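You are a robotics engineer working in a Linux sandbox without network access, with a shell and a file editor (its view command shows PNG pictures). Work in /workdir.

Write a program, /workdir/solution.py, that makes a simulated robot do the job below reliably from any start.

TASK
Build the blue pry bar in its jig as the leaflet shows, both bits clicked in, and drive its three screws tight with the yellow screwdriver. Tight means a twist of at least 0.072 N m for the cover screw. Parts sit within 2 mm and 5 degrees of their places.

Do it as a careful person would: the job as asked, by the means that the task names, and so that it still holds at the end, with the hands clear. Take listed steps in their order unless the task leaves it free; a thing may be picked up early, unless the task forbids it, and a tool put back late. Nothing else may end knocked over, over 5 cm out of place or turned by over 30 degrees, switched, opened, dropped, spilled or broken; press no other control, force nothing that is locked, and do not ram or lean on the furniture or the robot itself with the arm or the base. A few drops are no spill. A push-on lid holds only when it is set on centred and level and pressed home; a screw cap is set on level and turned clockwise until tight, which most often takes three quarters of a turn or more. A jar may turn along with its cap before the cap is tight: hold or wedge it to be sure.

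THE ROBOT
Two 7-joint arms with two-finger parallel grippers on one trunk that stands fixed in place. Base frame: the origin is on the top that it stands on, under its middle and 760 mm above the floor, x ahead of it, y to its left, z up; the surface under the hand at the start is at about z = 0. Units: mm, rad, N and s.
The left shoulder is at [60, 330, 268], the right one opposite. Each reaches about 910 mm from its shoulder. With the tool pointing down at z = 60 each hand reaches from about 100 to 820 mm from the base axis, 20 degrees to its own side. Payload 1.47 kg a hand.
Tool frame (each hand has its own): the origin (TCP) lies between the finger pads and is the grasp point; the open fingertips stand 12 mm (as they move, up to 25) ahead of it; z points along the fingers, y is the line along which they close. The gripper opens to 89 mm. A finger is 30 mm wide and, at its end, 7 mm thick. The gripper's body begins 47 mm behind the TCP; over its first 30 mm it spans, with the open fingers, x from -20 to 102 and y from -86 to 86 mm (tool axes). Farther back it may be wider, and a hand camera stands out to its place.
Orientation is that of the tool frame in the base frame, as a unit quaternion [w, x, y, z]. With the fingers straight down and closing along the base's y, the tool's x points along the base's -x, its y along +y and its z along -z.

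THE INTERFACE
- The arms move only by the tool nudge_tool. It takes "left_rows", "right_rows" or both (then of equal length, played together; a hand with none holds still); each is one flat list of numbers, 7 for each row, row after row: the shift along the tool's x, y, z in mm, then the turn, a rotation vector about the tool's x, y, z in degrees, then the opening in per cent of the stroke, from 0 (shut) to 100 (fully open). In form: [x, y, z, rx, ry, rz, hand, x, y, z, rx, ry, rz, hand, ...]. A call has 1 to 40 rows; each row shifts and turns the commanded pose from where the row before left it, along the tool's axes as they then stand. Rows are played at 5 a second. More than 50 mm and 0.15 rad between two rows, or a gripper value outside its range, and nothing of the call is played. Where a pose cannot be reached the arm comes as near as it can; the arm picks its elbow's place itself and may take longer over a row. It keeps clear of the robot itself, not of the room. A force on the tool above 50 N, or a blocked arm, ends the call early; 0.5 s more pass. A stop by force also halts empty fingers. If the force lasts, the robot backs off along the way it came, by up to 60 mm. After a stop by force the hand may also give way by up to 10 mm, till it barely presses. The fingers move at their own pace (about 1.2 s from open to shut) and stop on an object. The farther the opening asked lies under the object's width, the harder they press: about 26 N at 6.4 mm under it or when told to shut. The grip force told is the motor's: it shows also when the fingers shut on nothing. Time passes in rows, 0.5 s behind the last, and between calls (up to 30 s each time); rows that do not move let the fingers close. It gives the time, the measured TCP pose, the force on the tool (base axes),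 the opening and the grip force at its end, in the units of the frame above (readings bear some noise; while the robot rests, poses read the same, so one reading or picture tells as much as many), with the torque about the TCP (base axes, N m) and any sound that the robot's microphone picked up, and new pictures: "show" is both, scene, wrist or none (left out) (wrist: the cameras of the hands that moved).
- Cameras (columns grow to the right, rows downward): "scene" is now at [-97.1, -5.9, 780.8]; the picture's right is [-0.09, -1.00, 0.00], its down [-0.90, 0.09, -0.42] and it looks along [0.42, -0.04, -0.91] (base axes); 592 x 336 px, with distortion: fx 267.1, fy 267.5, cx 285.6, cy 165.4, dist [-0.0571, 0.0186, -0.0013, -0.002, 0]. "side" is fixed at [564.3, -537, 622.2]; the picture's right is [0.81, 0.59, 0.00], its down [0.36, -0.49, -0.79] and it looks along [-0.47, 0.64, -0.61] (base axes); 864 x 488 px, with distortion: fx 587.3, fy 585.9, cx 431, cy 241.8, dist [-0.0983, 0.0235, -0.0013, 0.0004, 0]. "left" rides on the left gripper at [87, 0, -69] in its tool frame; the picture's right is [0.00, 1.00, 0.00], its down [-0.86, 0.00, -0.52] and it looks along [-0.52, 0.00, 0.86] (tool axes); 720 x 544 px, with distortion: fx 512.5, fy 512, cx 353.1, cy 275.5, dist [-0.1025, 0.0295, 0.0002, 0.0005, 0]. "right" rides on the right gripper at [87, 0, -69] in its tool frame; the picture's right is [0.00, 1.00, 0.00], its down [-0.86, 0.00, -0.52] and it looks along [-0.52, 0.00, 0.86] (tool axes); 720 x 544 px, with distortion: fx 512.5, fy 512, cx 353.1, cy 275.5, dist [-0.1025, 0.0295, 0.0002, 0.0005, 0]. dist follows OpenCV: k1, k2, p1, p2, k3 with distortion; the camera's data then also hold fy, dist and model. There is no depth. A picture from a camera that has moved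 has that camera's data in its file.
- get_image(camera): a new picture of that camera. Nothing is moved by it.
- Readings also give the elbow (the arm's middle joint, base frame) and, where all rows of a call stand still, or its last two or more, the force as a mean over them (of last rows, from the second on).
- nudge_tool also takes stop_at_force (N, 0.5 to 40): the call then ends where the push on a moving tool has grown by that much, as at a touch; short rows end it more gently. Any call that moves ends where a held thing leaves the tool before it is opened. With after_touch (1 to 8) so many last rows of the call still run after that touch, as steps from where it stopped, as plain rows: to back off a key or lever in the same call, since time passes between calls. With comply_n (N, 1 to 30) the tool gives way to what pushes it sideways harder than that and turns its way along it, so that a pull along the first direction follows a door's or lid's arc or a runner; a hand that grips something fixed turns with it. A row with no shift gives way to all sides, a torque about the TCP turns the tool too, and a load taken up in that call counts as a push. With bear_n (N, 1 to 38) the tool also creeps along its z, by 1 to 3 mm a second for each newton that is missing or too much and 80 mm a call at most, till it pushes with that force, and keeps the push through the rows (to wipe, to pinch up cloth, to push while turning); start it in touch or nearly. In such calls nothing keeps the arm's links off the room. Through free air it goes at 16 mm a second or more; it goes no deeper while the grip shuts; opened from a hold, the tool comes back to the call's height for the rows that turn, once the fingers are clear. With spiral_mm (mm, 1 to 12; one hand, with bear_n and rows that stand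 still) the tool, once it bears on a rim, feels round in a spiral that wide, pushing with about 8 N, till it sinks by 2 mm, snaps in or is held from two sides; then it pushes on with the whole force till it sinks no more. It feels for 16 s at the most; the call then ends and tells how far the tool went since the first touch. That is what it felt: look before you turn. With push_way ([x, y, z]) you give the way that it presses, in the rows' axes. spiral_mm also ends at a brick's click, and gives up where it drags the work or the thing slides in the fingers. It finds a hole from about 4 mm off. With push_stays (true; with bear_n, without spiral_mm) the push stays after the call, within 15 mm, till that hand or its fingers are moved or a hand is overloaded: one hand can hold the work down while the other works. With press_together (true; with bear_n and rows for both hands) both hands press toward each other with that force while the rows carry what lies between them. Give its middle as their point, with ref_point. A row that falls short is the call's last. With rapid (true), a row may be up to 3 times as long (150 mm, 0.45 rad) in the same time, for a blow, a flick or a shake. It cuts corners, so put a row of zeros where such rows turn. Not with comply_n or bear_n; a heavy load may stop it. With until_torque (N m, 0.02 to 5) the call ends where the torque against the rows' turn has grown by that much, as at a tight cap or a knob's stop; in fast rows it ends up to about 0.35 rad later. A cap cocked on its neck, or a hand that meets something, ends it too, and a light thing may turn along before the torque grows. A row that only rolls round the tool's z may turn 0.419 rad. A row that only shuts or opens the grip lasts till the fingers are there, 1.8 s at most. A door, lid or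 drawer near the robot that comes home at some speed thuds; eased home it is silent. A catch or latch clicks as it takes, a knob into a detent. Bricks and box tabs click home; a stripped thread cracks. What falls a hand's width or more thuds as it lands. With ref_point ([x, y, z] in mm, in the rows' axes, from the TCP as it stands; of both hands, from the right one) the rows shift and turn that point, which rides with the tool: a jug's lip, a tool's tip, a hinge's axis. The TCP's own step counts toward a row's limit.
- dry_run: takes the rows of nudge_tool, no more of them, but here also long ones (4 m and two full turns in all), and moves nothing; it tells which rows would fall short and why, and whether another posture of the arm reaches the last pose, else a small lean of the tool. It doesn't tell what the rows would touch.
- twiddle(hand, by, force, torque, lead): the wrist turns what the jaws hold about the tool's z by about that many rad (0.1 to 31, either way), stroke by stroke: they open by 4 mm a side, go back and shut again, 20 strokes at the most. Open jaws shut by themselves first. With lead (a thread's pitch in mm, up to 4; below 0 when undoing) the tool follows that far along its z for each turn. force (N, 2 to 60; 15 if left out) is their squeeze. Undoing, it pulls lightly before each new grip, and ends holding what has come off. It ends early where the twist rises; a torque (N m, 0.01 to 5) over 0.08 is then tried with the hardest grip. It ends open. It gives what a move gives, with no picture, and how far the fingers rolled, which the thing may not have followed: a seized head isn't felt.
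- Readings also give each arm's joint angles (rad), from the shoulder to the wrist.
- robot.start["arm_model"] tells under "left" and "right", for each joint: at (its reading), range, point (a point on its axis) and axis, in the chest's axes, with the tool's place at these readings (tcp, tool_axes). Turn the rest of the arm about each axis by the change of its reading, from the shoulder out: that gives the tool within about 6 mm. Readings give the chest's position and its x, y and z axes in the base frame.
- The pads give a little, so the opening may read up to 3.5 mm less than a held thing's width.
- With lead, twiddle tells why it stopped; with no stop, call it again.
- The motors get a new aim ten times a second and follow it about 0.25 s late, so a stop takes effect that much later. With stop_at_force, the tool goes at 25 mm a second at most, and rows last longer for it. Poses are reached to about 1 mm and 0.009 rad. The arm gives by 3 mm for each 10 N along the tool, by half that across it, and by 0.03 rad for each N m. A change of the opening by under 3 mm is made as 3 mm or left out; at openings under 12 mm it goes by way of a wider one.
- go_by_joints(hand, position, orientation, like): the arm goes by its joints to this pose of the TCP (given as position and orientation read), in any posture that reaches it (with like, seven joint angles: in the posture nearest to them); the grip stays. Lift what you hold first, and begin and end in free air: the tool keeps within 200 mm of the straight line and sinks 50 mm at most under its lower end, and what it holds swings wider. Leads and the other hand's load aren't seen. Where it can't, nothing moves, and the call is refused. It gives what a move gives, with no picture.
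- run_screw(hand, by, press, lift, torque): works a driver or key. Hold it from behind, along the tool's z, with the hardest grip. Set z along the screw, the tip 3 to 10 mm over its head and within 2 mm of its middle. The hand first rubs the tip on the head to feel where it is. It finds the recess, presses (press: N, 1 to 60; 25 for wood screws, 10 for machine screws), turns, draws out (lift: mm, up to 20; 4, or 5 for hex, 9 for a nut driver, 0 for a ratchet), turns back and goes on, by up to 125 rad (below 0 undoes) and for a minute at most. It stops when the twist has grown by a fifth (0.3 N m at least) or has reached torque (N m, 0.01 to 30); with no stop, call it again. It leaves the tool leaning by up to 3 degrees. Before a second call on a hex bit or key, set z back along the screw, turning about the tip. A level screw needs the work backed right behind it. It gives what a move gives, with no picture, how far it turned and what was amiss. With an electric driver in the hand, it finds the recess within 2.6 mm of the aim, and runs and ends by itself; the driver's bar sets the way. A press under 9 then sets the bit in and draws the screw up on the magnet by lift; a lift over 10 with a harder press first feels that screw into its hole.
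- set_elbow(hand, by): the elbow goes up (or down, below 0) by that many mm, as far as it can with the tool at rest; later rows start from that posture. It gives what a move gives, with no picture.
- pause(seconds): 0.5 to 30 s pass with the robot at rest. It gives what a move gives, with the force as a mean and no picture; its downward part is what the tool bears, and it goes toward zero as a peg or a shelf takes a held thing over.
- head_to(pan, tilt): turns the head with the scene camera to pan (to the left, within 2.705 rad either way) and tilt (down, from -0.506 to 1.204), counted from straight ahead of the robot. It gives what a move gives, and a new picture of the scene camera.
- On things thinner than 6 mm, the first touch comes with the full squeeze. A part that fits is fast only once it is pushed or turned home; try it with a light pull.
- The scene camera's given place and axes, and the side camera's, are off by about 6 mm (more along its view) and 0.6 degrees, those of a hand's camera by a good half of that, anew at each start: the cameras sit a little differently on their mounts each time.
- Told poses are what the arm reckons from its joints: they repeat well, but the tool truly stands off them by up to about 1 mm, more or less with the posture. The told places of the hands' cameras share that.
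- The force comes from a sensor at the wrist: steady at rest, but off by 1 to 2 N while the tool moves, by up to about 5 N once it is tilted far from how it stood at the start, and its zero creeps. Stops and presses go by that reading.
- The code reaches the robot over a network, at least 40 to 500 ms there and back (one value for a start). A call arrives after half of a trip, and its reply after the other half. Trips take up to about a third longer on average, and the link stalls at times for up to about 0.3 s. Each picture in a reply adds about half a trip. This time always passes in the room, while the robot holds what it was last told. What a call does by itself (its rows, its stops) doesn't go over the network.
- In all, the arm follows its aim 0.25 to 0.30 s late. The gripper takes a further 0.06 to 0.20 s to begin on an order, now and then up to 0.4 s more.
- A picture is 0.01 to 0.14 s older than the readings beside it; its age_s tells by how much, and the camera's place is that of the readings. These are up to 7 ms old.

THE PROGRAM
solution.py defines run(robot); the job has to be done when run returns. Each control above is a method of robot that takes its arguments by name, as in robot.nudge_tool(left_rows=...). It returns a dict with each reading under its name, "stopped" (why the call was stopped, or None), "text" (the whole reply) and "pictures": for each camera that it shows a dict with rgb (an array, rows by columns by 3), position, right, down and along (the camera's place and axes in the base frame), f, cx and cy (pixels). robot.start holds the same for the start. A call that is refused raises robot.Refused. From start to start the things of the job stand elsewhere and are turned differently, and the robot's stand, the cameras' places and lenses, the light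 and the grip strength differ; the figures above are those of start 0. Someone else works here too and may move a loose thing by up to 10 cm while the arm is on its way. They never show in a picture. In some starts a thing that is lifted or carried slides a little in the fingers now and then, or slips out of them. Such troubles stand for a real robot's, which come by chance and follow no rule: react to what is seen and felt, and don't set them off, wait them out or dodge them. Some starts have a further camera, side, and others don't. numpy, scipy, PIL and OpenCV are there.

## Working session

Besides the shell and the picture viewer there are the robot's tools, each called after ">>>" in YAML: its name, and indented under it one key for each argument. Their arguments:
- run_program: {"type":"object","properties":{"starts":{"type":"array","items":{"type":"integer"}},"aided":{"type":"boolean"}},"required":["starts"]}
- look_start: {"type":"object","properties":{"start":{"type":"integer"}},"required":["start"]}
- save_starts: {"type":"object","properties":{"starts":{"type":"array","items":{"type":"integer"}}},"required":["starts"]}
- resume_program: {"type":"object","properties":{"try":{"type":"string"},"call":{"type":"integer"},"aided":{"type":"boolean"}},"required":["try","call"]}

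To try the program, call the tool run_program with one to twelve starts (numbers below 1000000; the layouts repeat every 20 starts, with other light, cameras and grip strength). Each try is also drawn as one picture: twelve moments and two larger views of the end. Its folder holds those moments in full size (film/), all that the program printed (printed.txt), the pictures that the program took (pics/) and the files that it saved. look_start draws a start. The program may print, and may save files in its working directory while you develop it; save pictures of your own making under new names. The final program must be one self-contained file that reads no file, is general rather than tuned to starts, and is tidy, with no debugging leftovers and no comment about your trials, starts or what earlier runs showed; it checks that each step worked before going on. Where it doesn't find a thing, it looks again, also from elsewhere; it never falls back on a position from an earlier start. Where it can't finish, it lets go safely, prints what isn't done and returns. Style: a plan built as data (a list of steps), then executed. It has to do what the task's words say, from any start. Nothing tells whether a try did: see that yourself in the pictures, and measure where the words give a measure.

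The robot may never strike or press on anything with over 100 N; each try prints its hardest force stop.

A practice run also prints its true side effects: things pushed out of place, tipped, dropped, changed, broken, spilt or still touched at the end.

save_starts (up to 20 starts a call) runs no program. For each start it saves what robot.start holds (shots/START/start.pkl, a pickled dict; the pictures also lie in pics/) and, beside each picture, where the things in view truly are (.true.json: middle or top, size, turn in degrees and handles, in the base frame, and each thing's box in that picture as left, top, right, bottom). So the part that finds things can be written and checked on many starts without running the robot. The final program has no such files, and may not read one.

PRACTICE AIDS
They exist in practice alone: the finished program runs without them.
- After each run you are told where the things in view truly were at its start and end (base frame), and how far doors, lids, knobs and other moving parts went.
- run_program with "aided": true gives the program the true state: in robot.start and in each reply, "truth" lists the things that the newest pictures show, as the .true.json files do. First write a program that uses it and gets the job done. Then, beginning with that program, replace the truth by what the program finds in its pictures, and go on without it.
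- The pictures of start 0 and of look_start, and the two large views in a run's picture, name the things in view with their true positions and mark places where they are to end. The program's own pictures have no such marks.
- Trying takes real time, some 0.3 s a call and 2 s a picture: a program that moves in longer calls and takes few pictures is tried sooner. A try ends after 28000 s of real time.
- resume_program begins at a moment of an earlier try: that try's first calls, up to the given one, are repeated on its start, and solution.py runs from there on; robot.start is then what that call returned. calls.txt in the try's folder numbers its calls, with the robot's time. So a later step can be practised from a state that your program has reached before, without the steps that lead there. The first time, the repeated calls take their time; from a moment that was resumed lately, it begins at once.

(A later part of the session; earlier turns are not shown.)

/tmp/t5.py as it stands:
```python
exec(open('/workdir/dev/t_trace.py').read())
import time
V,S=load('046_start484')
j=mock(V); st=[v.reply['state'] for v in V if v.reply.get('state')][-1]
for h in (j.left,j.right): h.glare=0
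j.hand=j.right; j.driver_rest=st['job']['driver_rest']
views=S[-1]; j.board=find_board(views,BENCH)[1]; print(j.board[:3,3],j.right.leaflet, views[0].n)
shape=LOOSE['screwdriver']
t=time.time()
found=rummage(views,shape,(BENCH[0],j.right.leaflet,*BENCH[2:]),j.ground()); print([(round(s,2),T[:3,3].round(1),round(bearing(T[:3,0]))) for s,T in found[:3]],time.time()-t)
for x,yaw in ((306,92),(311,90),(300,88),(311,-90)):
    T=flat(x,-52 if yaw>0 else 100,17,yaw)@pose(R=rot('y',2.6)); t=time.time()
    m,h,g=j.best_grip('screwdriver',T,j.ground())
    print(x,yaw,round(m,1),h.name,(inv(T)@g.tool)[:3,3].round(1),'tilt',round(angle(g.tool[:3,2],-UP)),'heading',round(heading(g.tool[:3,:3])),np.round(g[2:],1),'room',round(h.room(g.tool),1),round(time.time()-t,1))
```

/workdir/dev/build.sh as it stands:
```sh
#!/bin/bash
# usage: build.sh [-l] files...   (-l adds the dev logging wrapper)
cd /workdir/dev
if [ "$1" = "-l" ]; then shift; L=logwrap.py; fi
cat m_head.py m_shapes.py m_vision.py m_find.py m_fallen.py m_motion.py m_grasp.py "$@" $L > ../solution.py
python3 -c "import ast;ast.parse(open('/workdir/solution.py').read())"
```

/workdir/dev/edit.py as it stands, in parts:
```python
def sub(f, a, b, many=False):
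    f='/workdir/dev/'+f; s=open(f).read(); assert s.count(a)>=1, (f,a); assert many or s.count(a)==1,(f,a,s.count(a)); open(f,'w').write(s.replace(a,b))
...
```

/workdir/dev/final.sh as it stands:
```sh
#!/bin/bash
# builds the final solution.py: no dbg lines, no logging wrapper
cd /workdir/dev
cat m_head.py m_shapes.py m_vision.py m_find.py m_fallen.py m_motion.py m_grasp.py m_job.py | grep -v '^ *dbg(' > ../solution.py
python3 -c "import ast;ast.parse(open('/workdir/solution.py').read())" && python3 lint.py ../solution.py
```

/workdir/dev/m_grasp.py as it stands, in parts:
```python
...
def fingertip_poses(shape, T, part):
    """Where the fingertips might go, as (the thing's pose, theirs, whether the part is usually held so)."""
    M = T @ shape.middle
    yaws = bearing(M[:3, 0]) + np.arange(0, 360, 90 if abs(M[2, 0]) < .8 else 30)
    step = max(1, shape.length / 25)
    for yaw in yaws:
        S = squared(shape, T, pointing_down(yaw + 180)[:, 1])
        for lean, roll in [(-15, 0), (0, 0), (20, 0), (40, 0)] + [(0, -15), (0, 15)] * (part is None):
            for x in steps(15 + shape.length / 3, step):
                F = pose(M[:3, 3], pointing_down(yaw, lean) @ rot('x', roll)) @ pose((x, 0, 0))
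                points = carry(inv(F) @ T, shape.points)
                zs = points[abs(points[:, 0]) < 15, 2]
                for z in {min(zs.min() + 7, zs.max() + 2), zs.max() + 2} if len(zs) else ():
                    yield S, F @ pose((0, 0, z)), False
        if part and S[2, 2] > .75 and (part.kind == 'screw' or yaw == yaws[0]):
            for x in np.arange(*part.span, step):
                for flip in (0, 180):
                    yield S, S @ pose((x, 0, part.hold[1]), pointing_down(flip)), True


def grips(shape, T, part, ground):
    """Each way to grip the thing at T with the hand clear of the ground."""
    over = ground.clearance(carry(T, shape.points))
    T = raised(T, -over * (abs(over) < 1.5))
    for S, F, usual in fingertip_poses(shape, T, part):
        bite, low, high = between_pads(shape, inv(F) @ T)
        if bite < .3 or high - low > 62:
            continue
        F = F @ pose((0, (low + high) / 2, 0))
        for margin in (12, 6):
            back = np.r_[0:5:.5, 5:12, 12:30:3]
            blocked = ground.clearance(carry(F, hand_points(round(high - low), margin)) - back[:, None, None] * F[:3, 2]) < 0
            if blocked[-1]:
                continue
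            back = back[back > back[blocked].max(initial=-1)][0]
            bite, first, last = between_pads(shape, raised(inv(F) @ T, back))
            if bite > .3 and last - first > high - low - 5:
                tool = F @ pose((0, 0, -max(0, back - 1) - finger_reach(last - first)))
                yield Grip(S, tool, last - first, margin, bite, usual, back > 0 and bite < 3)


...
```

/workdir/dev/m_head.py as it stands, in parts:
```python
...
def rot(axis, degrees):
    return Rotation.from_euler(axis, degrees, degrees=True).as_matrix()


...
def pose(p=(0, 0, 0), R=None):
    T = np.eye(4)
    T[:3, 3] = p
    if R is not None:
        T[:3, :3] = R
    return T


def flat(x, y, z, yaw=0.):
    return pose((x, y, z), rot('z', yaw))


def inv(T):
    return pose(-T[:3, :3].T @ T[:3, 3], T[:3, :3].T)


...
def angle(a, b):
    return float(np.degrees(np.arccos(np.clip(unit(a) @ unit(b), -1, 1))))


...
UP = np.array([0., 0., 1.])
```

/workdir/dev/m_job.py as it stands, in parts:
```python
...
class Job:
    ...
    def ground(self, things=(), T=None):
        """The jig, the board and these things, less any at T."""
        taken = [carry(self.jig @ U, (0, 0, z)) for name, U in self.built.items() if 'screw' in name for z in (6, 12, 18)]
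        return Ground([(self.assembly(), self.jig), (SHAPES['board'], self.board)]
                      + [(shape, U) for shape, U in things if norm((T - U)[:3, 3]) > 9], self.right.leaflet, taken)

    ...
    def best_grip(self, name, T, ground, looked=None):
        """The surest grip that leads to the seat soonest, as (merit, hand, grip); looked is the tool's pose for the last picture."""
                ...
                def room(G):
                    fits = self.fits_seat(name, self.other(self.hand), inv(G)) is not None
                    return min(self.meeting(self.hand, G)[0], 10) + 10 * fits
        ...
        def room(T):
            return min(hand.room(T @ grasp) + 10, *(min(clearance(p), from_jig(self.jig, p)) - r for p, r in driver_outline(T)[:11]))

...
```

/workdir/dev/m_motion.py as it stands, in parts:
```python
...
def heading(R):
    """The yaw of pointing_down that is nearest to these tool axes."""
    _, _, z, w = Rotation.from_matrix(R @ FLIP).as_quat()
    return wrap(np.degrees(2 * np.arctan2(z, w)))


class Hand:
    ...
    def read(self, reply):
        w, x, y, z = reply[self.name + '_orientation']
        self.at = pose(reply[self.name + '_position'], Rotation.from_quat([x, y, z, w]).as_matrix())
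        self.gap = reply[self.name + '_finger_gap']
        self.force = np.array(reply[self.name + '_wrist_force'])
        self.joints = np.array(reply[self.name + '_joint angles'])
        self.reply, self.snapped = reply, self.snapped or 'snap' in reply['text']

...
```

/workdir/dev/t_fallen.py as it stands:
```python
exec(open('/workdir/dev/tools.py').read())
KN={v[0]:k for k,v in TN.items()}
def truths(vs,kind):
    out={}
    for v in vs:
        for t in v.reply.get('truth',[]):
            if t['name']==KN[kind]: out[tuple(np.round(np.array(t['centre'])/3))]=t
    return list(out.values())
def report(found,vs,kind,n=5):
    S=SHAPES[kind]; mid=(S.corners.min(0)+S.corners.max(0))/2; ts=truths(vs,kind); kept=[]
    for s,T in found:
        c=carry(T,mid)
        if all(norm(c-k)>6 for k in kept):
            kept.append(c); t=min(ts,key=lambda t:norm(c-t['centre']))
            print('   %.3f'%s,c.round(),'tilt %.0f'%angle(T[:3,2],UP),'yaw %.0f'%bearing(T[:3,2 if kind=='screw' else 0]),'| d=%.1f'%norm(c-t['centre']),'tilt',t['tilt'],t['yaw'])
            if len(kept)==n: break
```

```bash
cd /workdir; sed -n 800,1160p dev/m_job.py
```

```text
    def hand_over(self, grasp, width=DRIVER_WIDTH, margin=28):
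        """Passes what the working hand holds to the other, which comes with its fingers so much wider."""
        giver, taker = self.hand, self.other(self.hand)
        offer = self.meeting(giver, grasp)[1]
        dbg('meeting', giver.name, offer)
        upright = pose(offer[:3, 3], pointing_down(heading(offer[:3, :3])))
        clear = self.clearing(upright, max(giver.aim[2, 3], 130))
        giver.go(at_height(giver.aim, clear), at_height(upright, clear), offer, step=30)
        goal = giver.at @ giver.held @ grasp
        try:
            self.swing_by(taker, STATIONS[1:2])
            taker.parked, taker.opening = False, width + margin
            taker.swing_to(pose((290, 210 * taker.side, 300), pointing_down(heading(goal[:3, :3]))))
            taker.go(goal @ pose((0, 0, -80)))
            thing = self.see_driver(giver, taker) if giver.load == 'screwdriver' else giver.at @ giver.held
            goal = thing @ grasp
            taker.go(goal @ pose((0, 0, -40)))
            need(taker.feel(goal, 3.5, 2) < 4, f'a finger met the {giver.load}')
            held = inv(taker.at) @ thing
            taker.grip(0)
            dbg('  taken', taker.gap, taker.force)
            need(abs(taker.gap - width) < 1.5 + width / (8 if giver.load in PARTS else 4), f'the fingers missed the {giver.load}')
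            held[1, 3] = 0
            taker.load, taker.held, taker.source = giver.load, held, giver.source
            self.hand = taker
        finally:
            free = self.other(self.hand)
            free.let_go(26)
            free.go(free.aim @ pose((0, 0, -80)), step=15)
            self.park(free)
        taker.go(pose((*taker.aim[:2, 3], DRIVER_HEIGHT), pointing_down(heading(taker.aim[:3, :3]))), step=20)

    def lay_down(self, T, height=CARRY):
        """Lays what the working hand holds at T."""
        hand = self.hand
        goal = T @ inv(hand.held)
        hand.go(*self.travel(raised(goal, 14), height), step=25)
        hand.feel(raised(goal, -2), 3.5)
        hand.let_go(14 if hand.load == 'screwdriver' else 8)
        hand.go(raised(hand.aim, 30), step=8)
        self.surveyed = []

    # ---- the screwdriver

    def driving(self):
        """Whether the right hand holds the screwdriver along its fingers."""
        return self.right.load == 'screwdriver' and self.right.held[2, 0] > .7

    def restore_driver(self):
        """Takes the screwdriver however it has fallen and lays it where it last lay on the bench."""
        self.pick_fallen('screwdriver')
        hand = self.hand
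        hand.source = min((self.driver_rest @ pose(R=rot('x', a)) for a in (0, 180)), key=lambda T: (T @ inv(hand.held))[2, 2])
        self.lay_down(hand.source, 190)

    def roll_driver(self, T):
        """Rolls the screwdriver at T away from the leaflet, under the shut fingertips."""
        top = carry(T, (40, 0, 0)) + (6, 0, DRIVER_WIDTH / 2 + finger_reach(0))
        hand, goal = max(((hand, pose(top, pointing_down(yaw))) for hand in self.free_hands() for yaw in range(0, 360, 30)),
                         key=lambda way: min(way[0].room(way[1]), 8) - angle(way[1][:3, 0], (-1, 0, 0)) / 30 + 2 * (way[0] is self.hand))
        self.use(hand)
        hand.opening = 0
        hand.go(*self.travel(raised(goal, 25)))
        hand.grip(0)
        hand.feel(raised(goal, -8), 4)
        dbg('  on top', hand.force, inv(goal) @ hand.at)
        hand.go(raised(hand.aim, -3.5))
        dbg('  pressing', hand.force, inv(goal) @ hand.at)
        hand.feel(pose((-50, 0, 0)) @ hand.aim, 25)
        dbg('  rolled', hand.force, inv(goal) @ hand.at)
        hand.go(raised(hand.aim, 30), step=8)

    def lift_driver(self, hands):
        """Picks the screwdriver up from above, with the first of these hands that reaches it."""
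        self.doubts['screwdriver'] += 1
        if self.doubts['screwdriver'] > 2 and self.driver_rest is not None:
            self.restore_driver()
        T = at_height(levelled(self.sight('screwdriver')[0][1]), 16)
        hand = next((h for h in hands if h.room(T @ DRIVER_GRASPS[h.name]) > 0), hands[-1])
        shape, grasp = SHAPES['screwdriver'], DRIVER_GRASPS[hand.name]
        self.use(hand)
        hand.opening = STROKE
        first = hand.look(*self.travel(self.beside(at_height(T @ pose((54, 0, 0), FLIP), 150), 30)))
        found = self.sighted('screwdriver', [first], around(T, 250))
        dbg('  first', *sum(found[:2], ()))
        need(found and found[0][0] > .2, 'the screwdriver is not where it was')
        hand.opening = 52
        second = hand.look(at_height(levelled(found[0][1]) @ pose((34, 0, 0), FLIP), 80))
        T, share = refine([first, second], shape, found[0][1], (3, 3, 3, .01, 3, 3))
        dbg('  second', share, T)
        need(share > .18, 'the screwdriver is not where it was')
        if hand.before_leaflet(carry(levelled(T) @ grasp, HAND_CORNERS)) < -2:
            self.roll_driver(T)
            raise Trouble('the screwdriver lies against the leaflet')
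        hand.go(raised(levelled(T) @ grasp, 50))
        self.surveyed = []
        self.pick_up('screwdriver', T, levelled(T) @ grasp, DRIVER_WIDTH, 14)
        self.doubts['screwdriver'] = 0
        if self.driver_home is None:
            self.driver_home = self.driver_rest = T

    def set_driver_aside(self):
        """Lays the screwdriver on bare bench to the right of the work."""
        hand, grasp = self.right, DRIVER_GRASPS['right']
        self.use(hand)
        hand.opening = STROKE
        views = [hand.look(*self.travel(pose((280, y, 320), pointing_down(-90, 25)))) for y in (-300, -440, -580)]
        clearance = bare_bench(views, (100, 440, -640, -300))

        def room(T):
            return min(hand.room(T @ grasp) + 10, *(min(clearance(p), from_jig(self.jig, p)) - r for p, r in driver_outline(T)[:11]))

        place = max((flat(x, y, 16) for x in range(150, 220, 10) for y in range(-510, -380, 5)), key=room)
        dbg('aside', place, room(place))
        need(room(place) > 0, 'there is no place to lay the screwdriver aside')
        self.lift_driver([hand])
        self.lay_down(place)
        self.driver_rest = place

    def see_driver(self, giver, taker):
        """The offered screwdriver's pose, as seen by the hand that has it across its fingers or is about to."""
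        hand = taker if self.driving() else giver
        shape, view, T = SHAPES['screwdriver'], hand.look(), giver.at @ giver.held
        others = [(fingers(self.other(hand).gap), self.other(hand).at)]
        start = view.search(shape, T, offsets((12, 1.5), (2, 1), (3, 1.5), None, (6, 1.5), None), 3, others)[0]
        T, share = max((refine([view], shape, T, (4, 1.5, 1.5, .01, 2, 1), others, (6, 4, 3, 2, 2), S) for S in (T, start)),
                       key=lambda t: t[1])
        dbg('  driver', share, inv(giver.at @ giver.held) @ T)
        need(share > .2, 'the screwdriver is not in the fingers')
        return T

    def pass_driver_back(self):
        """Hands the screwdriver from the right hand to the left, which grips it clear of the other's fingers."""
        self.use(self.right)
        fingertips = carry(inv(self.right.held), (0, 0, 25))[0]
        self.hand_over(pose((max(0, fingertips - 62), 0, 0)) @ DRIVER_GRASPS['left'])

    def take_driver(self):
        """Gets the screwdriver into the right hand, along its fingers, or back to its place there if it has crept."""
        if self.driving():
            tip = carry(self.right.held, (DRIVER_LENGTH, 0, 0))
            if tip[2] > 152 and norm(tip[:2]) < 18:
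                return self.use(self.right)
            self.pass_driver_back()
        elif not self.left.load:
            self.lift_driver([self.left, self.right])
        if self.hand is self.right:
            half_turn = pose(R=rot('x', 180))
            self.hand_over(half_turn @ DRIVER_GRASPS['left'])
            self.left.held = self.left.held @ half_turn
        self.hand_over(DRIVER_GRASPS['butt'])

    def note_tip(self, tip):
        """Takes the screwdriver to run from between the pads to this point of the tool frame."""
        axis = unit(tip)
        self.right.held = pose(tip - DRIVER_LENGTH * axis, turn(np.degrees(np.cross(UP, axis))) @ DRIVER_GRASPS['butt'][:3, :3].T)

    def sighting(self, point, tip, distance):
        """The right hand's pose at which its camera sees this point in line with the tip, so far behind it."""
        hand = self.right
        R = pointing_down(bearing(point - hand.shoulder))
        return pose(point - R @ (tip + distance * unit(tip - hand.mount[:3, 3])), R)

    def see_tip(self):
        """Where the screwdriver's point is in the tool frame, from its outline against the bare top of the jig."""
        hand = self.right
        tip = carry(hand.held, (DRIVER_LENGTH, 0, 0))
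        for _ in range(3):
            over = self.sighting(carry(self.jig, (-18, 22, 16)), tip, 45)
            view = hand.look(*self.travel(over, over[2, 3]))
            need(hand.gap > DRIVER_WIDTH - 6, 'the screwdriver has left the fingers')
            T = view.search(SHAPES['tip'], view.tool @ pose(tip * UP), offsets((28, .4), (4, .4), None, None, None, None), 1)[0]
            T, share = refine([view], SHAPES['tip'], T, (1, 1, .01, .01, .01, .01), reaches=(2, 2))
            dbg('  tip', share, (inv(view.tool) @ T)[:3, 3], tip)
            need(share > .4, "the screwdriver's point is not in sight")
            last, tip = tip, (inv(view.tool) @ T)[:3, 3]
            self.note_tip(tip)
            self.see_jig([view], [(SHAPES['screwdriver'], view.tool @ hand.held)])
            if norm(tip - last) < 5:
                break
        return tip

    def aim_at(self, name):
        """Brings the point over the screw: it goes along the camera's line of sight to the head, so a touch tells its depth."""
        hand, tip = self.right, self.see_tip()

        def before(distance):
            return self.sighting(carry(self.jig @ self.built[name], (0, 0, 15 - min(3, self.turned[name] / 8))), tip, distance)

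        view = hand.look(before(20))
        self.see_jig([view], [(SHAPES['screwdriver'], view.tool @ hand.held)])
        hand.go(before(14))
        hand.land(before(14), tip, .6)
        beyond = 26 - hand.feel(before(-26), 3.5)
        dbg('  touched', beyond, hand.force, carry(inv(hand.at) @ before(0), tip))
        need(hand.reply['stopped'], f'the screwdriver does not meet the {name}')
        tip = tip - beyond * unit(tip - hand.mount[:3, 3])
        self.note_tip(tip)
        hand.go(raised(before(0), 7))
        hand.land(raised(before(0), 7), tip, .7)

    def drive(self, name):
        """Turns the screw till the twist is reached, and aims afresh to feel that it holds."""
        hand, stops = self.right, 0
        self.turned.setdefault(name, 0)
        for _ in range(20):
            self.take_driver()
            self.aim_at(name)
            reply = self.robot.run_screw(hand='right', by=60, press=10, lift=4, torque=TWIST)
            hand.read(reply)
            hand.reset()
            dbg('  turned', reply['turned'], reply['stopped'], carry(hand.at @ hand.held, (DRIVER_LENGTH, 0, 0)), angle(hand.at[:3, 2], -UP), hand.gap)
            self.turned[name] += reply['turned']
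            hand.draw_out(22)
            hand.unwind()
            tight = 'twist has grown' in (reply['stopped'] or '')
            stops = stops + 1 if tight and reply['turned'] < 1.5 else int(tight)
            if stops == (2 if self.turned[name] > 15 else 4):
                return
        raise Trouble(f'the {name} does not come tight')

    def see_bar(self, views):
        """Measures the jig and the finished bar apart; gives the pose of the jig that would go with the bar."""
        bar, jig = self.assembly(False), SHAPES['jig']
        start = views[-1].search(jig, self.jig, offsets((6, .7), (6, .7), None, None, None, (3, .5)), 2, [(bar, self.jig)])[0]
        self.jig, share = refine(views, jig, at_height(levelled(start), 0), (3, 3, 1.5, .2, .2, 2), [(bar, self.jig)])
        need(share > .3, 'the jig is not where it was')
        shifts = offsets((8, .7), (5, .7), None, None, None, (4, .5))
        starts = [self.jig] + [views[-1].search(bar, raised(self.jig, dz), shifts, 2)[0] for dz in (0, 2, 5)]
        fits = [refine(views, bar, T, (3, 3, 3, 2, 2, 2), [(jig, self.jig)])[0] for T in starts]
        score, T = max(((shown(views, bar, T, [(jig, self.jig)]) + .04 * (T is fits[0]), T) for T in fits), key=lambda fit: fit[0])
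        dbg('  bar', share, score, inv(self.jig) @ T)
        need(score > .3, 'the bar is not in the jig')
        return T

    def check_bar(self):
        """Looks whether the bar still lies down in its jig, and lays it in again if it has come to rest on a post."""
        name, ends = 'cover plate', carry(BAR, [(-80, 0, 13), (80, 0, 13)])
        self.use(max(self.free_hands(), key=lambda hand: max(hand.room(self.seat(name) @ PARTS[name].grasp(yaw)) for yaw in (0, 180))))
        for within in (1.9, 2.4, 2.9):
            T = self.see_bar(self.inspect(name))
            if norm(carry(T, ends) - carry(self.jig, ends)).max() < within:
                return
            self.pick_up(name, T @ self.built[name], self.grasp_at(name, T @ self.built[name]), PARTS[name].width, 10)
            self.lay_down(self.jig @ self.built[name])
        raise Trouble('the bar does not lie down in its jig')

    def return_driver(self):
        """Lays the screwdriver where it was found, and looks whether it lies there."""
        for _ in range(3 if self.driver_home is not None else 0):
            if self.driving():
                self.pass_driver_back()
            elif self.left.load != 'screwdriver':
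                off = inv(self.driver_home) @ self.sight('screwdriver')[0][1]
                dbg('  home', off)
                if norm(carry(off, (100, 0, 0))[:2] - (100, 0)) < 25 and abs(bearing(off[:3, 0])) < 15:
                    return
                need(len(self.free_hands()) == 2, 'a hand is not free for the screwdriver')
                self.lift_driver([self.left, self.right])
            self.use(self.left if self.left.load else self.right)
            self.lay_down(self.driver_home)
        need(self.driver_home is None, 'the screwdriver does not stay in its place')

    def clear_hands(self):
        """Lowers whatever is still held till it rests, lets it go, and parks both hands."""
        for hand in (self.left, self.right):
            if hand.load:
                self.use(hand)
                hand.feel(at_height(hand.aim, 25), 3.5)
                hand.let_go(20)
            self.park(hand)

    # ---- after trouble

    def recover(self):
        """Puts down what is still held, unless it is the screwdriver ready for work, and finds the jig afresh."""
        hand = self.hand
        if hand:
            self.park(self.other(hand))
        if hand and hand.load:
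            hand.grip(0)
        if hand and hand.load and hand.gap < 3:
            hand.load = None
        if hand and not hand.load:
            hand.let_go(8)
            up = raised(hand.aim, 30 * (hand.aim[2, 3] < 70))
            hand.go(up if hand.room(up) > -10 else hand.eased(up), step=8)
        elif hand and hand.source is None:
            self.put_aside()
        elif hand and not self.driving() and hand.room(hand.source @ inv(hand.held)) > -15:
            self.doubts[hand.load] = 0
            self.lay_down(hand.source)
        self.surveyed = []
        if self.right.tint is not None:
            self.find_jig()


PLAN = [
    ('check the left camera', Job.check_camera, 'left'),
    ('check the right camera', Job.check_camera, 'right'),
    ('find the jig', Job.find_jig),
    ('make room at the jig', Job.make_room),
    ('look over the bench', Job.note_bench),
    ('lay the back plate in the jig', Job.fit, 'back plate'),
    ('set the core over the pins', Job.fit, 'core'),
    ('look over the bench with the core in', Job.note_bench),
    ('lay the red bit in the rear pocket', Job.fit, 'red bit'),
    ('click the red bit in', Job.click, 'red bit'),
    ('lay the green bit in the front pocket', Job.fit, 'green bit'),
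    ('click the green bit in', Job.click, 'green bit'),
    ('set the cover plate over the pins', Job.fit, 'cover plate'),
    ('set the clip on the rear pin', Job.fit, 'clip'),
    ('look over the bench with the clip on', Job.note_bench),
    ('set the rear screw in its hole', Job.fit, 'rear screw'),
    ('set the middle screw in its hole', Job.fit, 'middle screw'),
    ('set the front screw in its hole', Job.fit, 'front screw'),
    ('drive the rear screw tight', Job.drive, 'rear screw'),
    ('drive the middle screw tight', Job.drive, 'middle screw'),
    ('drive the front screw tight', Job.drive, 'front screw'),
    ('see that the bar lies down in its jig', Job.check_bar),
]
TIDYING = [
    ('slide the jig back', Job.slide_jig_back),
    ('put the screwdriver back', Job.return_driver),
    ('take the hands clear', Job.clear_hands),
]
TRIES = 12


def carry_out(job, action, *args):
    """Tries a step a few times; gives what stood in its way, or None once it has worked."""
    trouble = None
    for _ in range(TRIES):
        try:
            if trouble:
                job.recover()
            action(job, *args)
            return None
        except (Trouble, job.robot.Refused, ValueError, IndexError) as error:
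            trouble = error
            dbg('TROUBLE', error, '' if isinstance(error, Trouble) else __import__('traceback').format_exc())
    return trouble


def run(robot):
    job, undone = Job(robot), []
    for plan in (PLAN, TIDYING):
        for n, (what, *step) in enumerate(plan):
            trouble = carry_out(job, *step)
            if trouble:
                print(f'Could not {what}: {trouble}.')
                undone += [what] if plan is TIDYING else [later for later, *_ in plan[n:]]
                if plan is PLAN:
                    carry_out(job, Job.recover)
                    break
    print('Not done: ' + '; '.join(undone) + '.' if undone else 'The pry bar is built.')
```

```bash
cd /workdir; cat dev/edit.py; cat > /tmp/e1.py <<'EOF'
exec(open('/workdir/dev/edit.py').read())
sub('m_grasp.py', "np.arange(0, 360, 90 if abs(M[2, 0]) < .8 else 30)", "np.arange(0, 360, 30 if abs(M[2, 0]) > .8 else 90 if part else 180)")
EOF
python3 /tmp/e1.py; cat dev/t_trace.py | head -40; cat dev/m_motion.py
```

```text
def sub(f, a, b, many=False):
    f='/workdir/dev/'+f; s=open(f).read(); assert s.count(a)>=1, (f,a); assert many or s.count(a)==1,(f,a,s.count(a)); open(f,'w').write(s.replace(a,b))
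def between(f, a, b, new):
    f='/workdir/dev/'+f; s=open(f).read(); i=s.index(a); j=s.index(b,i+1) if b else len(s); open(f,'w').write(s[:i]+new+s[j:])
exec(open('/workdir/dev/t_fallen.py').read())
class R0: pass
def mock(V):
    r=R0(); r.start=dict(V[0].reply); j=Job(r)
    st=[v.reply['state'] for v in V if v.reply.get('state')][-1]
    j.jig=st['job']['jig']; j.left.leaflet=j.right.leaflet=st['hands']['right']['leaflet']
    return j
def load(d):
    V=runviews('/workdir/runs/'+d); M={v.hand:(v.reply['mounts'][v.hand],v.reply['tints'][v.hand]) for v in V}
    for v in V: v.camera=v.tool@M[v.hand][0]; v.tint=M[v.hand][1]
    S=[v for v in V if v.tool[2,3]>300 and angle(v.tool[:3,2],-UP)>20]
    return V,[S[k:k+3] for k in range(0,len(S)-2,3)]


# ---------------------------------------------------------------- moving a hand

class Trouble(Exception):
    """A step did not work."""


FLIP = np.diag([1., -1., -1.])
SHOULDERS = {'left': np.array([60., 330., 268.]), 'right': np.array([60., -330., 268.])}
MOUNT = pose((87, 0, -69), rot('y', -31.17) @ rot('z', 90))
STROKE, LEAFLET_SLOPE = 88.9, .72
HAND_CORNERS = [(x, side * y, z) for x, y, z in ((-15, 12, 25), (15, 12, 25), (-20, 86, -47), (20, 86, -47), (102, 25, -47))
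                for side in (-1, 1)]
NEARBY = sorted(offsets((60, 6), (60, 6), None, None, None, None)[:, :3], key=norm)
LANDING = np.diag([.35] * 3 + [.13] * 3) ** 2


def pointing_down(yaw, lean=0.):
    """Tool axes with the camera toward yaw; lean swings the fingers toward that side."""
    return rot('z', yaw) @ rot('y', -lean) @ FLIP


def heading(R):
    """The yaw of pointing_down that is nearest to these tool axes."""
    _, _, z, w = Rotation.from_matrix(R @ FLIP).as_quat()
    return wrap(np.degrees(2 * np.arctan2(z, w)))


class Hand:
    """One arm. Rows count from the commanded pose, which is not told, so it is kept here as aim.

    load names the thing in its fingers, held is that thing's pose in the tool frame, source the pose it lay at.
    barred are the poses that the arm has fallen short of; snapped is set once a snap has been heard.
    """

    def __init__(self, robot, name):
        self.robot, self.name, self.shoulder = robot, name, SHOULDERS[name]
        self.side = 1 if name == 'left' else -1
        self.mount, self.tint, self.glare, self.opening = MOUNT, None, 0., STROKE
        self.load = self.held = self.source = None
        self.parked, self.snapped, self.leaflet, self.barred = False, False, np.inf, []
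        self.read(robot.start)
        self.reset()

    def read(self, reply):
        w, x, y, z = reply[self.name + '_orientation']
        self.at = pose(reply[self.name + '_position'], Rotation.from_quat([x, y, z, w]).as_matrix())
        self.gap = reply[self.name + '_finger_gap']
        self.force = np.array(reply[self.name + '_wrist_force'])
        self.joints = np.array(reply[self.name + '_joint angles'])
        self.reply, self.snapped = reply, self.snapped or 'snap' in reply['text']

    def radius(self, p):
        return float(norm((p - self.shoulder)[:2]))

    def station(self, way, radius, z):
        """The pose, fingers down, at this bearing toward the hand's own side and this radius from its shoulder."""
        return flat(*self.shoulder[:2], z, way * self.side) @ pose((radius, 0, 0), FLIP)

    def twist(self, T):
        """How far the camera's side is turned from pointing away from the shoulder."""
        return wrap(heading(T[:3, :3]) - bearing(T[:3, 3] - self.shoulder))

    def before_leaflet(self, points):
        """How far all these points stay in front of the leaflet, which leans back from its foot."""
        return float((self.leaflet + LEAFLET_SLOPE * points[:, 2] - points[:, 0]).min())

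    def room(self, *poses):
        """About how many mm the arm has to spare at the worst of these poses."""
        spare = []
        for T in poses:
            tcp, body, wrist, camera = carry(T, [(0, 0, 0), (0, 0, -130), (0, 0, -247), (102, 0, -69)])
            other = (body - self.shoulder * (1, -1, 1))[:2]
            spare += [self.radius(body) - np.interp(tcp[2], (25, 55, 105, 210), (207, 202, 180, 154)),
                      self.radius(wrist) - np.interp(wrist[2], (190, 290, 457), (215, 185, 150)),
                      norm(other) - np.interp(self.side * other[1], (-32, 0, 15, 70), (186, 169, 169, 144))
                      - np.interp(tcp[2], (105, 210), (0, 28)),
                      self.before_leaflet(carry(T, HAND_CORNERS)),
                      min(norm((camera - self.shoulder * (1, y, 1))[:2]) for y in (-1, 1)) - 110,
                      norm(camera[:2]) - 100, norm(body[:2]) - 125, 715 - self.radius(wrist), 2 * (168 - abs(self.twist(T))),
                      640 - np.hypot(self.radius(wrist) - 76, wrist[2] - self.shoulder[2]), wrist[2] - 120]
            spare += [apart(T, B) + .2 * abs(T - B)[2, 3] + angle(T[:3, 0], B[:3, 0]) / 3 - 20 for B in self.barred]
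        return float(min(spare))

    def eased(self, T):
        """T, shifted over the bench no farther than it takes to leave the arm some room."""
        return next((pose(shift) @ T for shift in NEARBY if self.room(pose(shift) @ T) > 2), T)

    def posture(self, T):
        """Joint angles near those that reach T with the elbow up."""
        out = T[:3, 3] - 247 * T[:3, 2] - self.shoulder
        r, z = norm(out[:2]) - 76, out[2]
        d = np.clip(np.hypot(r, z), 150, 640)
        lift = np.pi / 2 - np.arctan2(z, r) - np.arccos((297.7 ** 2 + d * d - 351.2 ** 2) / (2 * 297.7 * d)) - .177
        bend = np.arccos((d * d - 297.7 ** 2 - 351.2 ** 2) / (2 * 297.7 * 351.2)) + .4
        roll = np.radians(np.clip(self.twist(T), -170, 170))
        return [float(a) for a in (-self.side * np.radians(bearing(out)), lift, 0, bend, 0, np.pi - lift - bend, self.side * roll)]

    def path(self, A, B, step=45., swing=8.):
        """Poses on the straight way from A to B, turning the way round that the wrist allows."""
        ends = [bearing(T[:3, 3] - self.shoulder) + self.twist(T) for T in (A, B)]
        if np.allclose(A[:3, :3], self.aim[:3, :3]):
            ends[0] += 360 * int((self.side * np.degrees(self.joints[6]) - self.twist(A)) / 270)
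        if abs(ends[1] - ends[0]) > 345:
            ends[1] = ends[0] + wrap(ends[1] - ends[0])
        first, last = (rot('z', -h) @ T[:3, :3] for h, T in zip(ends, (A, B)))
        tilt, shift = turn_of(last @ first.T), B[:3, 3] - A[:3, 3]
        n = int(np.ceil(max(1, norm(shift) / step, (abs(ends[1] - ends[0]) + norm(tilt)) / swing)))
        return [pose(A[:3, 3] + shift * t, rot('z', ends[0] + (ends[1] - ends[0]) * t) @ turn(tilt * t) @ first)
                for t in np.arange(1, n + 1) / n]

    def rows(self, start, poses):
        rows = []
        for T in poses:
            D = inv(start) @ T
            rows += [*D[:3, 3], *turn_of(D[:3, :3]), 100 * self.opening / STROKE]
            start = T
        return {self.name + '_rows': [float(v) for v in rows]}

    def play(self, poses, free=True, **options):
        """Plays up to 40 poses and says whether the last was reached; free means that nothing is touched."""
        start, goal = self.aim, poses[-1]
        self.read(self.robot.nudge_tool(**self.rows(start, poses), **options))
        stopped = self.reply['stopped'] or 'out of reach' in self.reply['text']
        if stopped:
            way = unit(goal[:3, 3] - start[:3, 3])
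            goal = pose(way * ((self.at - goal)[:3, 3] @ way)) @ goal
            self.doubt[:3, :3] += 2 * np.outer(way, way)
        self.follow(goal, free and not stopped)
        if 'now the measured' in self.reply['text']:
            self.reset()
        return not stopped

    def follow(self, goal, weigh):
        """Takes goal as the new aim; a Kalman filter mends it from where the tool came to rest."""
        shift = (goal - self.aim)[:3, 3]
        F = np.eye(6)
        F[:3, 3:] = np.radians(np.cross(np.eye(3), shift)).T
        self.aim, self.doubt = goal, F @ self.doubt @ F.T + LANDING / 300
        miss = np.r_[(self.at - goal)[:3, 3], turn_of(self.at[:3, :3] @ goal[:3, :3].T)]
        if norm(miss[:3]) > 3 or norm(miss[3:]) > 1.5:
            self.reset()
        elif weigh and norm(shift) > 1:
            gain = self.doubt @ np.linalg.inv(self.doubt + LANDING)
            self.doubt = self.doubt - gain @ self.doubt
            mend = gain @ miss
            self.aim = pose(goal[:3, 3] + mend[:3], turn(mend[3:]) @ goal[:3, :3])

    def reset(self):
        self.aim, self.doubt = self.at, 2 * LANDING

    def go(self, *goals, step=45., swing=8., **options):
        """Goes through these poses in straight lines; where the arm falls short, it notes that and backs out a little."""
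        poses = [self.aim]
        for goal in goals:
            poses += self.path(poses[-1], goal, step, swing)
        poses.append(poses[-1])
        for first in range(1, len(poses), 40):
            if not self.play(poses[first:first + 40], **(options if first + 40 >= len(poses) else {})):
                why, short = self.reply['stopped'], re.search(r'out of reach\D*(\d+)', self.reply['text'])
                if short and not why:
                    row = first + int(short[1]) - 1
                    self.barred.append(poses[row])
                    self.play(self.path(self.aim, poses[row - 1]) + poses[:row][::-1][:4])
                raise Trouble(f'the {self.name} hand stopped short: {why or "out of reach"}')

    def feel(self, goal, force, step=1.2):
        """Goes slowly toward goal until it touches something; gives how many mm short it came to rest."""
        shift = goal[:3, 3] - self.aim[:3, 3]
        self.play(self.path(self.aim, goal, max(step, norm(shift) / 38)) + [goal], False, stop_at_force=force)
        short = float((goal - self.at)[:3, 3] @ unit(shift))
        if short > 2.5 + .3 * force and not self.reply['stopped']:
            self.barred.append(goal)
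        return short

    def land(self, goal, point, within):
        """Rises a little and comes down again, till this point of the tool is so near its place at goal."""
        for _ in range(8):
            miss = (carry(goal, point) - carry(self.at, point)) * (1, 1, 0)
            if norm(miss) < within:
                return
            aim = pose(.7 * miss) @ self.aim
            self.go(raised(aim, 2), aim)

    def swing_to(self, T):
        """Goes to T by the joints, elbow up; for high, free air only."""
        x, y, z, w = Rotation.from_matrix(T[:3, :3]).as_quat()
        self.read(self.robot.go_by_joints(hand=self.name, position=[float(v) for v in T[:3, 3]],
                                          orientation=[float(v) for v in (w, x, y, z)], like=self.posture(T)))
        self.reset()

    def unwind(self):
        """Rolls the wrist half way back from wherever a turn has left it."""
        roll = self.side * np.degrees(self.joints[6]) / 2
        self.play([self.aim @ pose(R=rot('z', roll * t)) for t in (.2, .4, .6, .8, 1, 1)])

    def draw_out(self, height):
        """Rises with a rocking twist, so that a tip does not stick in its recess and lift the work."""
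        self.go(*(raised(self.aim, dz) @ flat(0, 0, 0, twist) for dz in (1.5, 3, 4.5) for twist in (-1, -1, 1, 1) * 2),
                raised(self.aim, height), step=6)

    def grip(self, opening):
        self.opening = opening
        self.play([self.aim] * 2, False)

    def let_go(self, margin):
        self.grip(min(self.gap + margin, STROKE))
        self.load = None

    def view(self):
        return View(self.reply['pictures'][self.name], self.at, self.gap, self.mount, self.tint)

    def look(self, *goals):
        self.go(*goals or [self.aim], show='wrist')
        return self.view()
```

```bash
cd /workdir; dev/build.sh -l m_job.py >/dev/null 2>&1; head -c 600 dev/t_fallen.py; echo; OMP_NUM_THREADS=1 timeout 500 python3 -u /tmp/t5.py 2>&1 | tail -12
```

```text
exec(open('/workdir/dev/tools.py').read())
KN={v[0]:k for k,v in TN.items()}
def truths(vs,kind):
    out={}
    for v in vs:
        for t in v.reply.get('truth',[]):
            if t['name']==KN[kind]: out[tuple(np.round(np.array(t['centre'])/3))]=t
    return list(out.values())
def report(found,vs,kind,n=5):
    S=SHAPES[kind]; mid=(S.corners.min(0)+S.corners.max(0))/2; ts=truths(vs,kind); kept=[]
    for s,T in found:
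        c=carry(T,mid)
        if all(norm(c-k)>6 for k in kept):
            kept.append(c); t=min(ts,key=lambda t:norm(c-t['centre']))
            print('   %.3f'%s,c.round
[ 1.98944282e+02  3.49733148e+01 -1.59102931e-01] 318.0 511
[(0.52, array([305.7, -52.5,  17.6]), 92), (0.52, array([305.7, -52.5,  17.6]), 92), (0.52, array([305.7, -52.5,  17.6]), 92)] 4.7833092212677
306 92 9.7 right [124.4   5.5  20.3] tilt 15 heading 92 [ 5.8 12.   3.   0.   0. ] room 10.9 0.6
311 90 4.9 right [124.4   5.5  20.3] tilt 15 heading 90 [5.8 6.  3.  0.  0. ] room 2.1 0.6
300 88 9.8 right [58.9  5.7 24.3] tilt 15 heading -92 [30.9 12.   0.4  0.   1. ] room 15.7 0.6
311 -90 9.3 right [66.7 -9.3 33. ] tilt 15 heading -90 [22.7 12.   0.4  0.   0. ] room 16.9 0.6
```

```bash
cd /workdir; cat > /tmp/e1.py <<'EOF'
exec(open('/workdir/dev/edit.py').read())
sub('m_grasp.py', "if bite > .3 and last - first", "if bite > (.3 if part else 2) and last - first")
EOF
python3 /tmp/e1.py; dev/build.sh -l m_job.py >/dev/null 2>&1; cat >> /tmp/t5.py <<'EOF'
for x,y,yaw in ((200,-300,0),(250,-250,45),(180,250,120),(330,-300,170)):
    T=flat(x,y,16,yaw)@pose(R=rot('y',2.6)); t=time.time()
    m,h,g=j.best_grip('screwdriver',T,j.ground())
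    if g: print(x,y,yaw,round(m,1),h.name,(inv(T)@g.tool)[:3,3].round(1),'tilt',round(angle(g.tool[:3,2],-UP)),'heading',round(heading(g.tool[:3,:3])),np.round(g[2:],1),'room',round(h.room(g.tool),1),round(time.time()-t,1))
    else: print(x,y,yaw,None)
EOF
OMP_NUM_THREADS=1 timeout 500 python3 -u /tmp/t5.py 2>&1 | tail -12
```

```text
[ 1.98944282e+02  3.49733148e+01 -1.59102931e-01] 318.0 511
[(0.52, array([305.7, -52.5,  17.6]), 92), (0.52, array([305.7, -52.5,  17.6]), 92), (0.52, array([305.7, -52.5,  17.6]), 92)] 4.672430753707886
306 92 9.7 right [124.4   5.5  20.3] tilt 15 heading 92 [ 5.8 12.   3.   0.   0. ] room 10.9 0.5
311 90 4.9 right [124.4   5.5  20.3] tilt 15 heading 90 [5.8 6.  3.  0.  0. ] room 2.1 0.5
300 88 9.1 right [124.4   5.5  20.3] tilt 15 heading -92 [ 5.8 12.   3.   0.   0. ] room 8.2 0.5
311 -90 4.9 right [124.4  -5.6  20.5] tilt 15 heading -90 [5.9 6.  2.8 0.  0. ] room 2.3 0.5
200 -300 0 12.1 right [39.6 -0.5 21.1] tilt 15 heading 0 [32.2 12.   3.   0.   1. ] room 5.9 0.5
250 -250 45 15.7 right [43.2 -0.5 10.2] tilt 0 heading -135 [32.2 12.  12.9  0.   0. ] room 12.9 0.5
180 250 120 13.2 right [13.5 -0.5 12.5] tilt 15 heading -60 [32.4 12.   8.4  0.   0. ] room 18.3 0.5
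330 -300 170 17.0 right [59.2 -5.2 18.1] tilt 15 heading 170 [32.8 12.   3.6  0.   0. ] room 20.2 0.5
```

```bash
cd /workdir; dev/final.sh; cp solution.py bak/final_0150.py; tar czf bak/dev_0150.tgz dev/*.py dev/*.sh; dev/build.sh -l m_job.py; wc -l solution.py; tail -5 solution.py; df -h /workdir | tail -1
```

```text
lines 2388 longest 140 over 140: 0
2504 solution.py
    try:
        _run0(r)
    except Exception as e:
        import traceback
        dbg(traceback.format_exc()); print('CRASH', repr(e)[:200])
/dev/vda        252G   12G   70G  14% /
```

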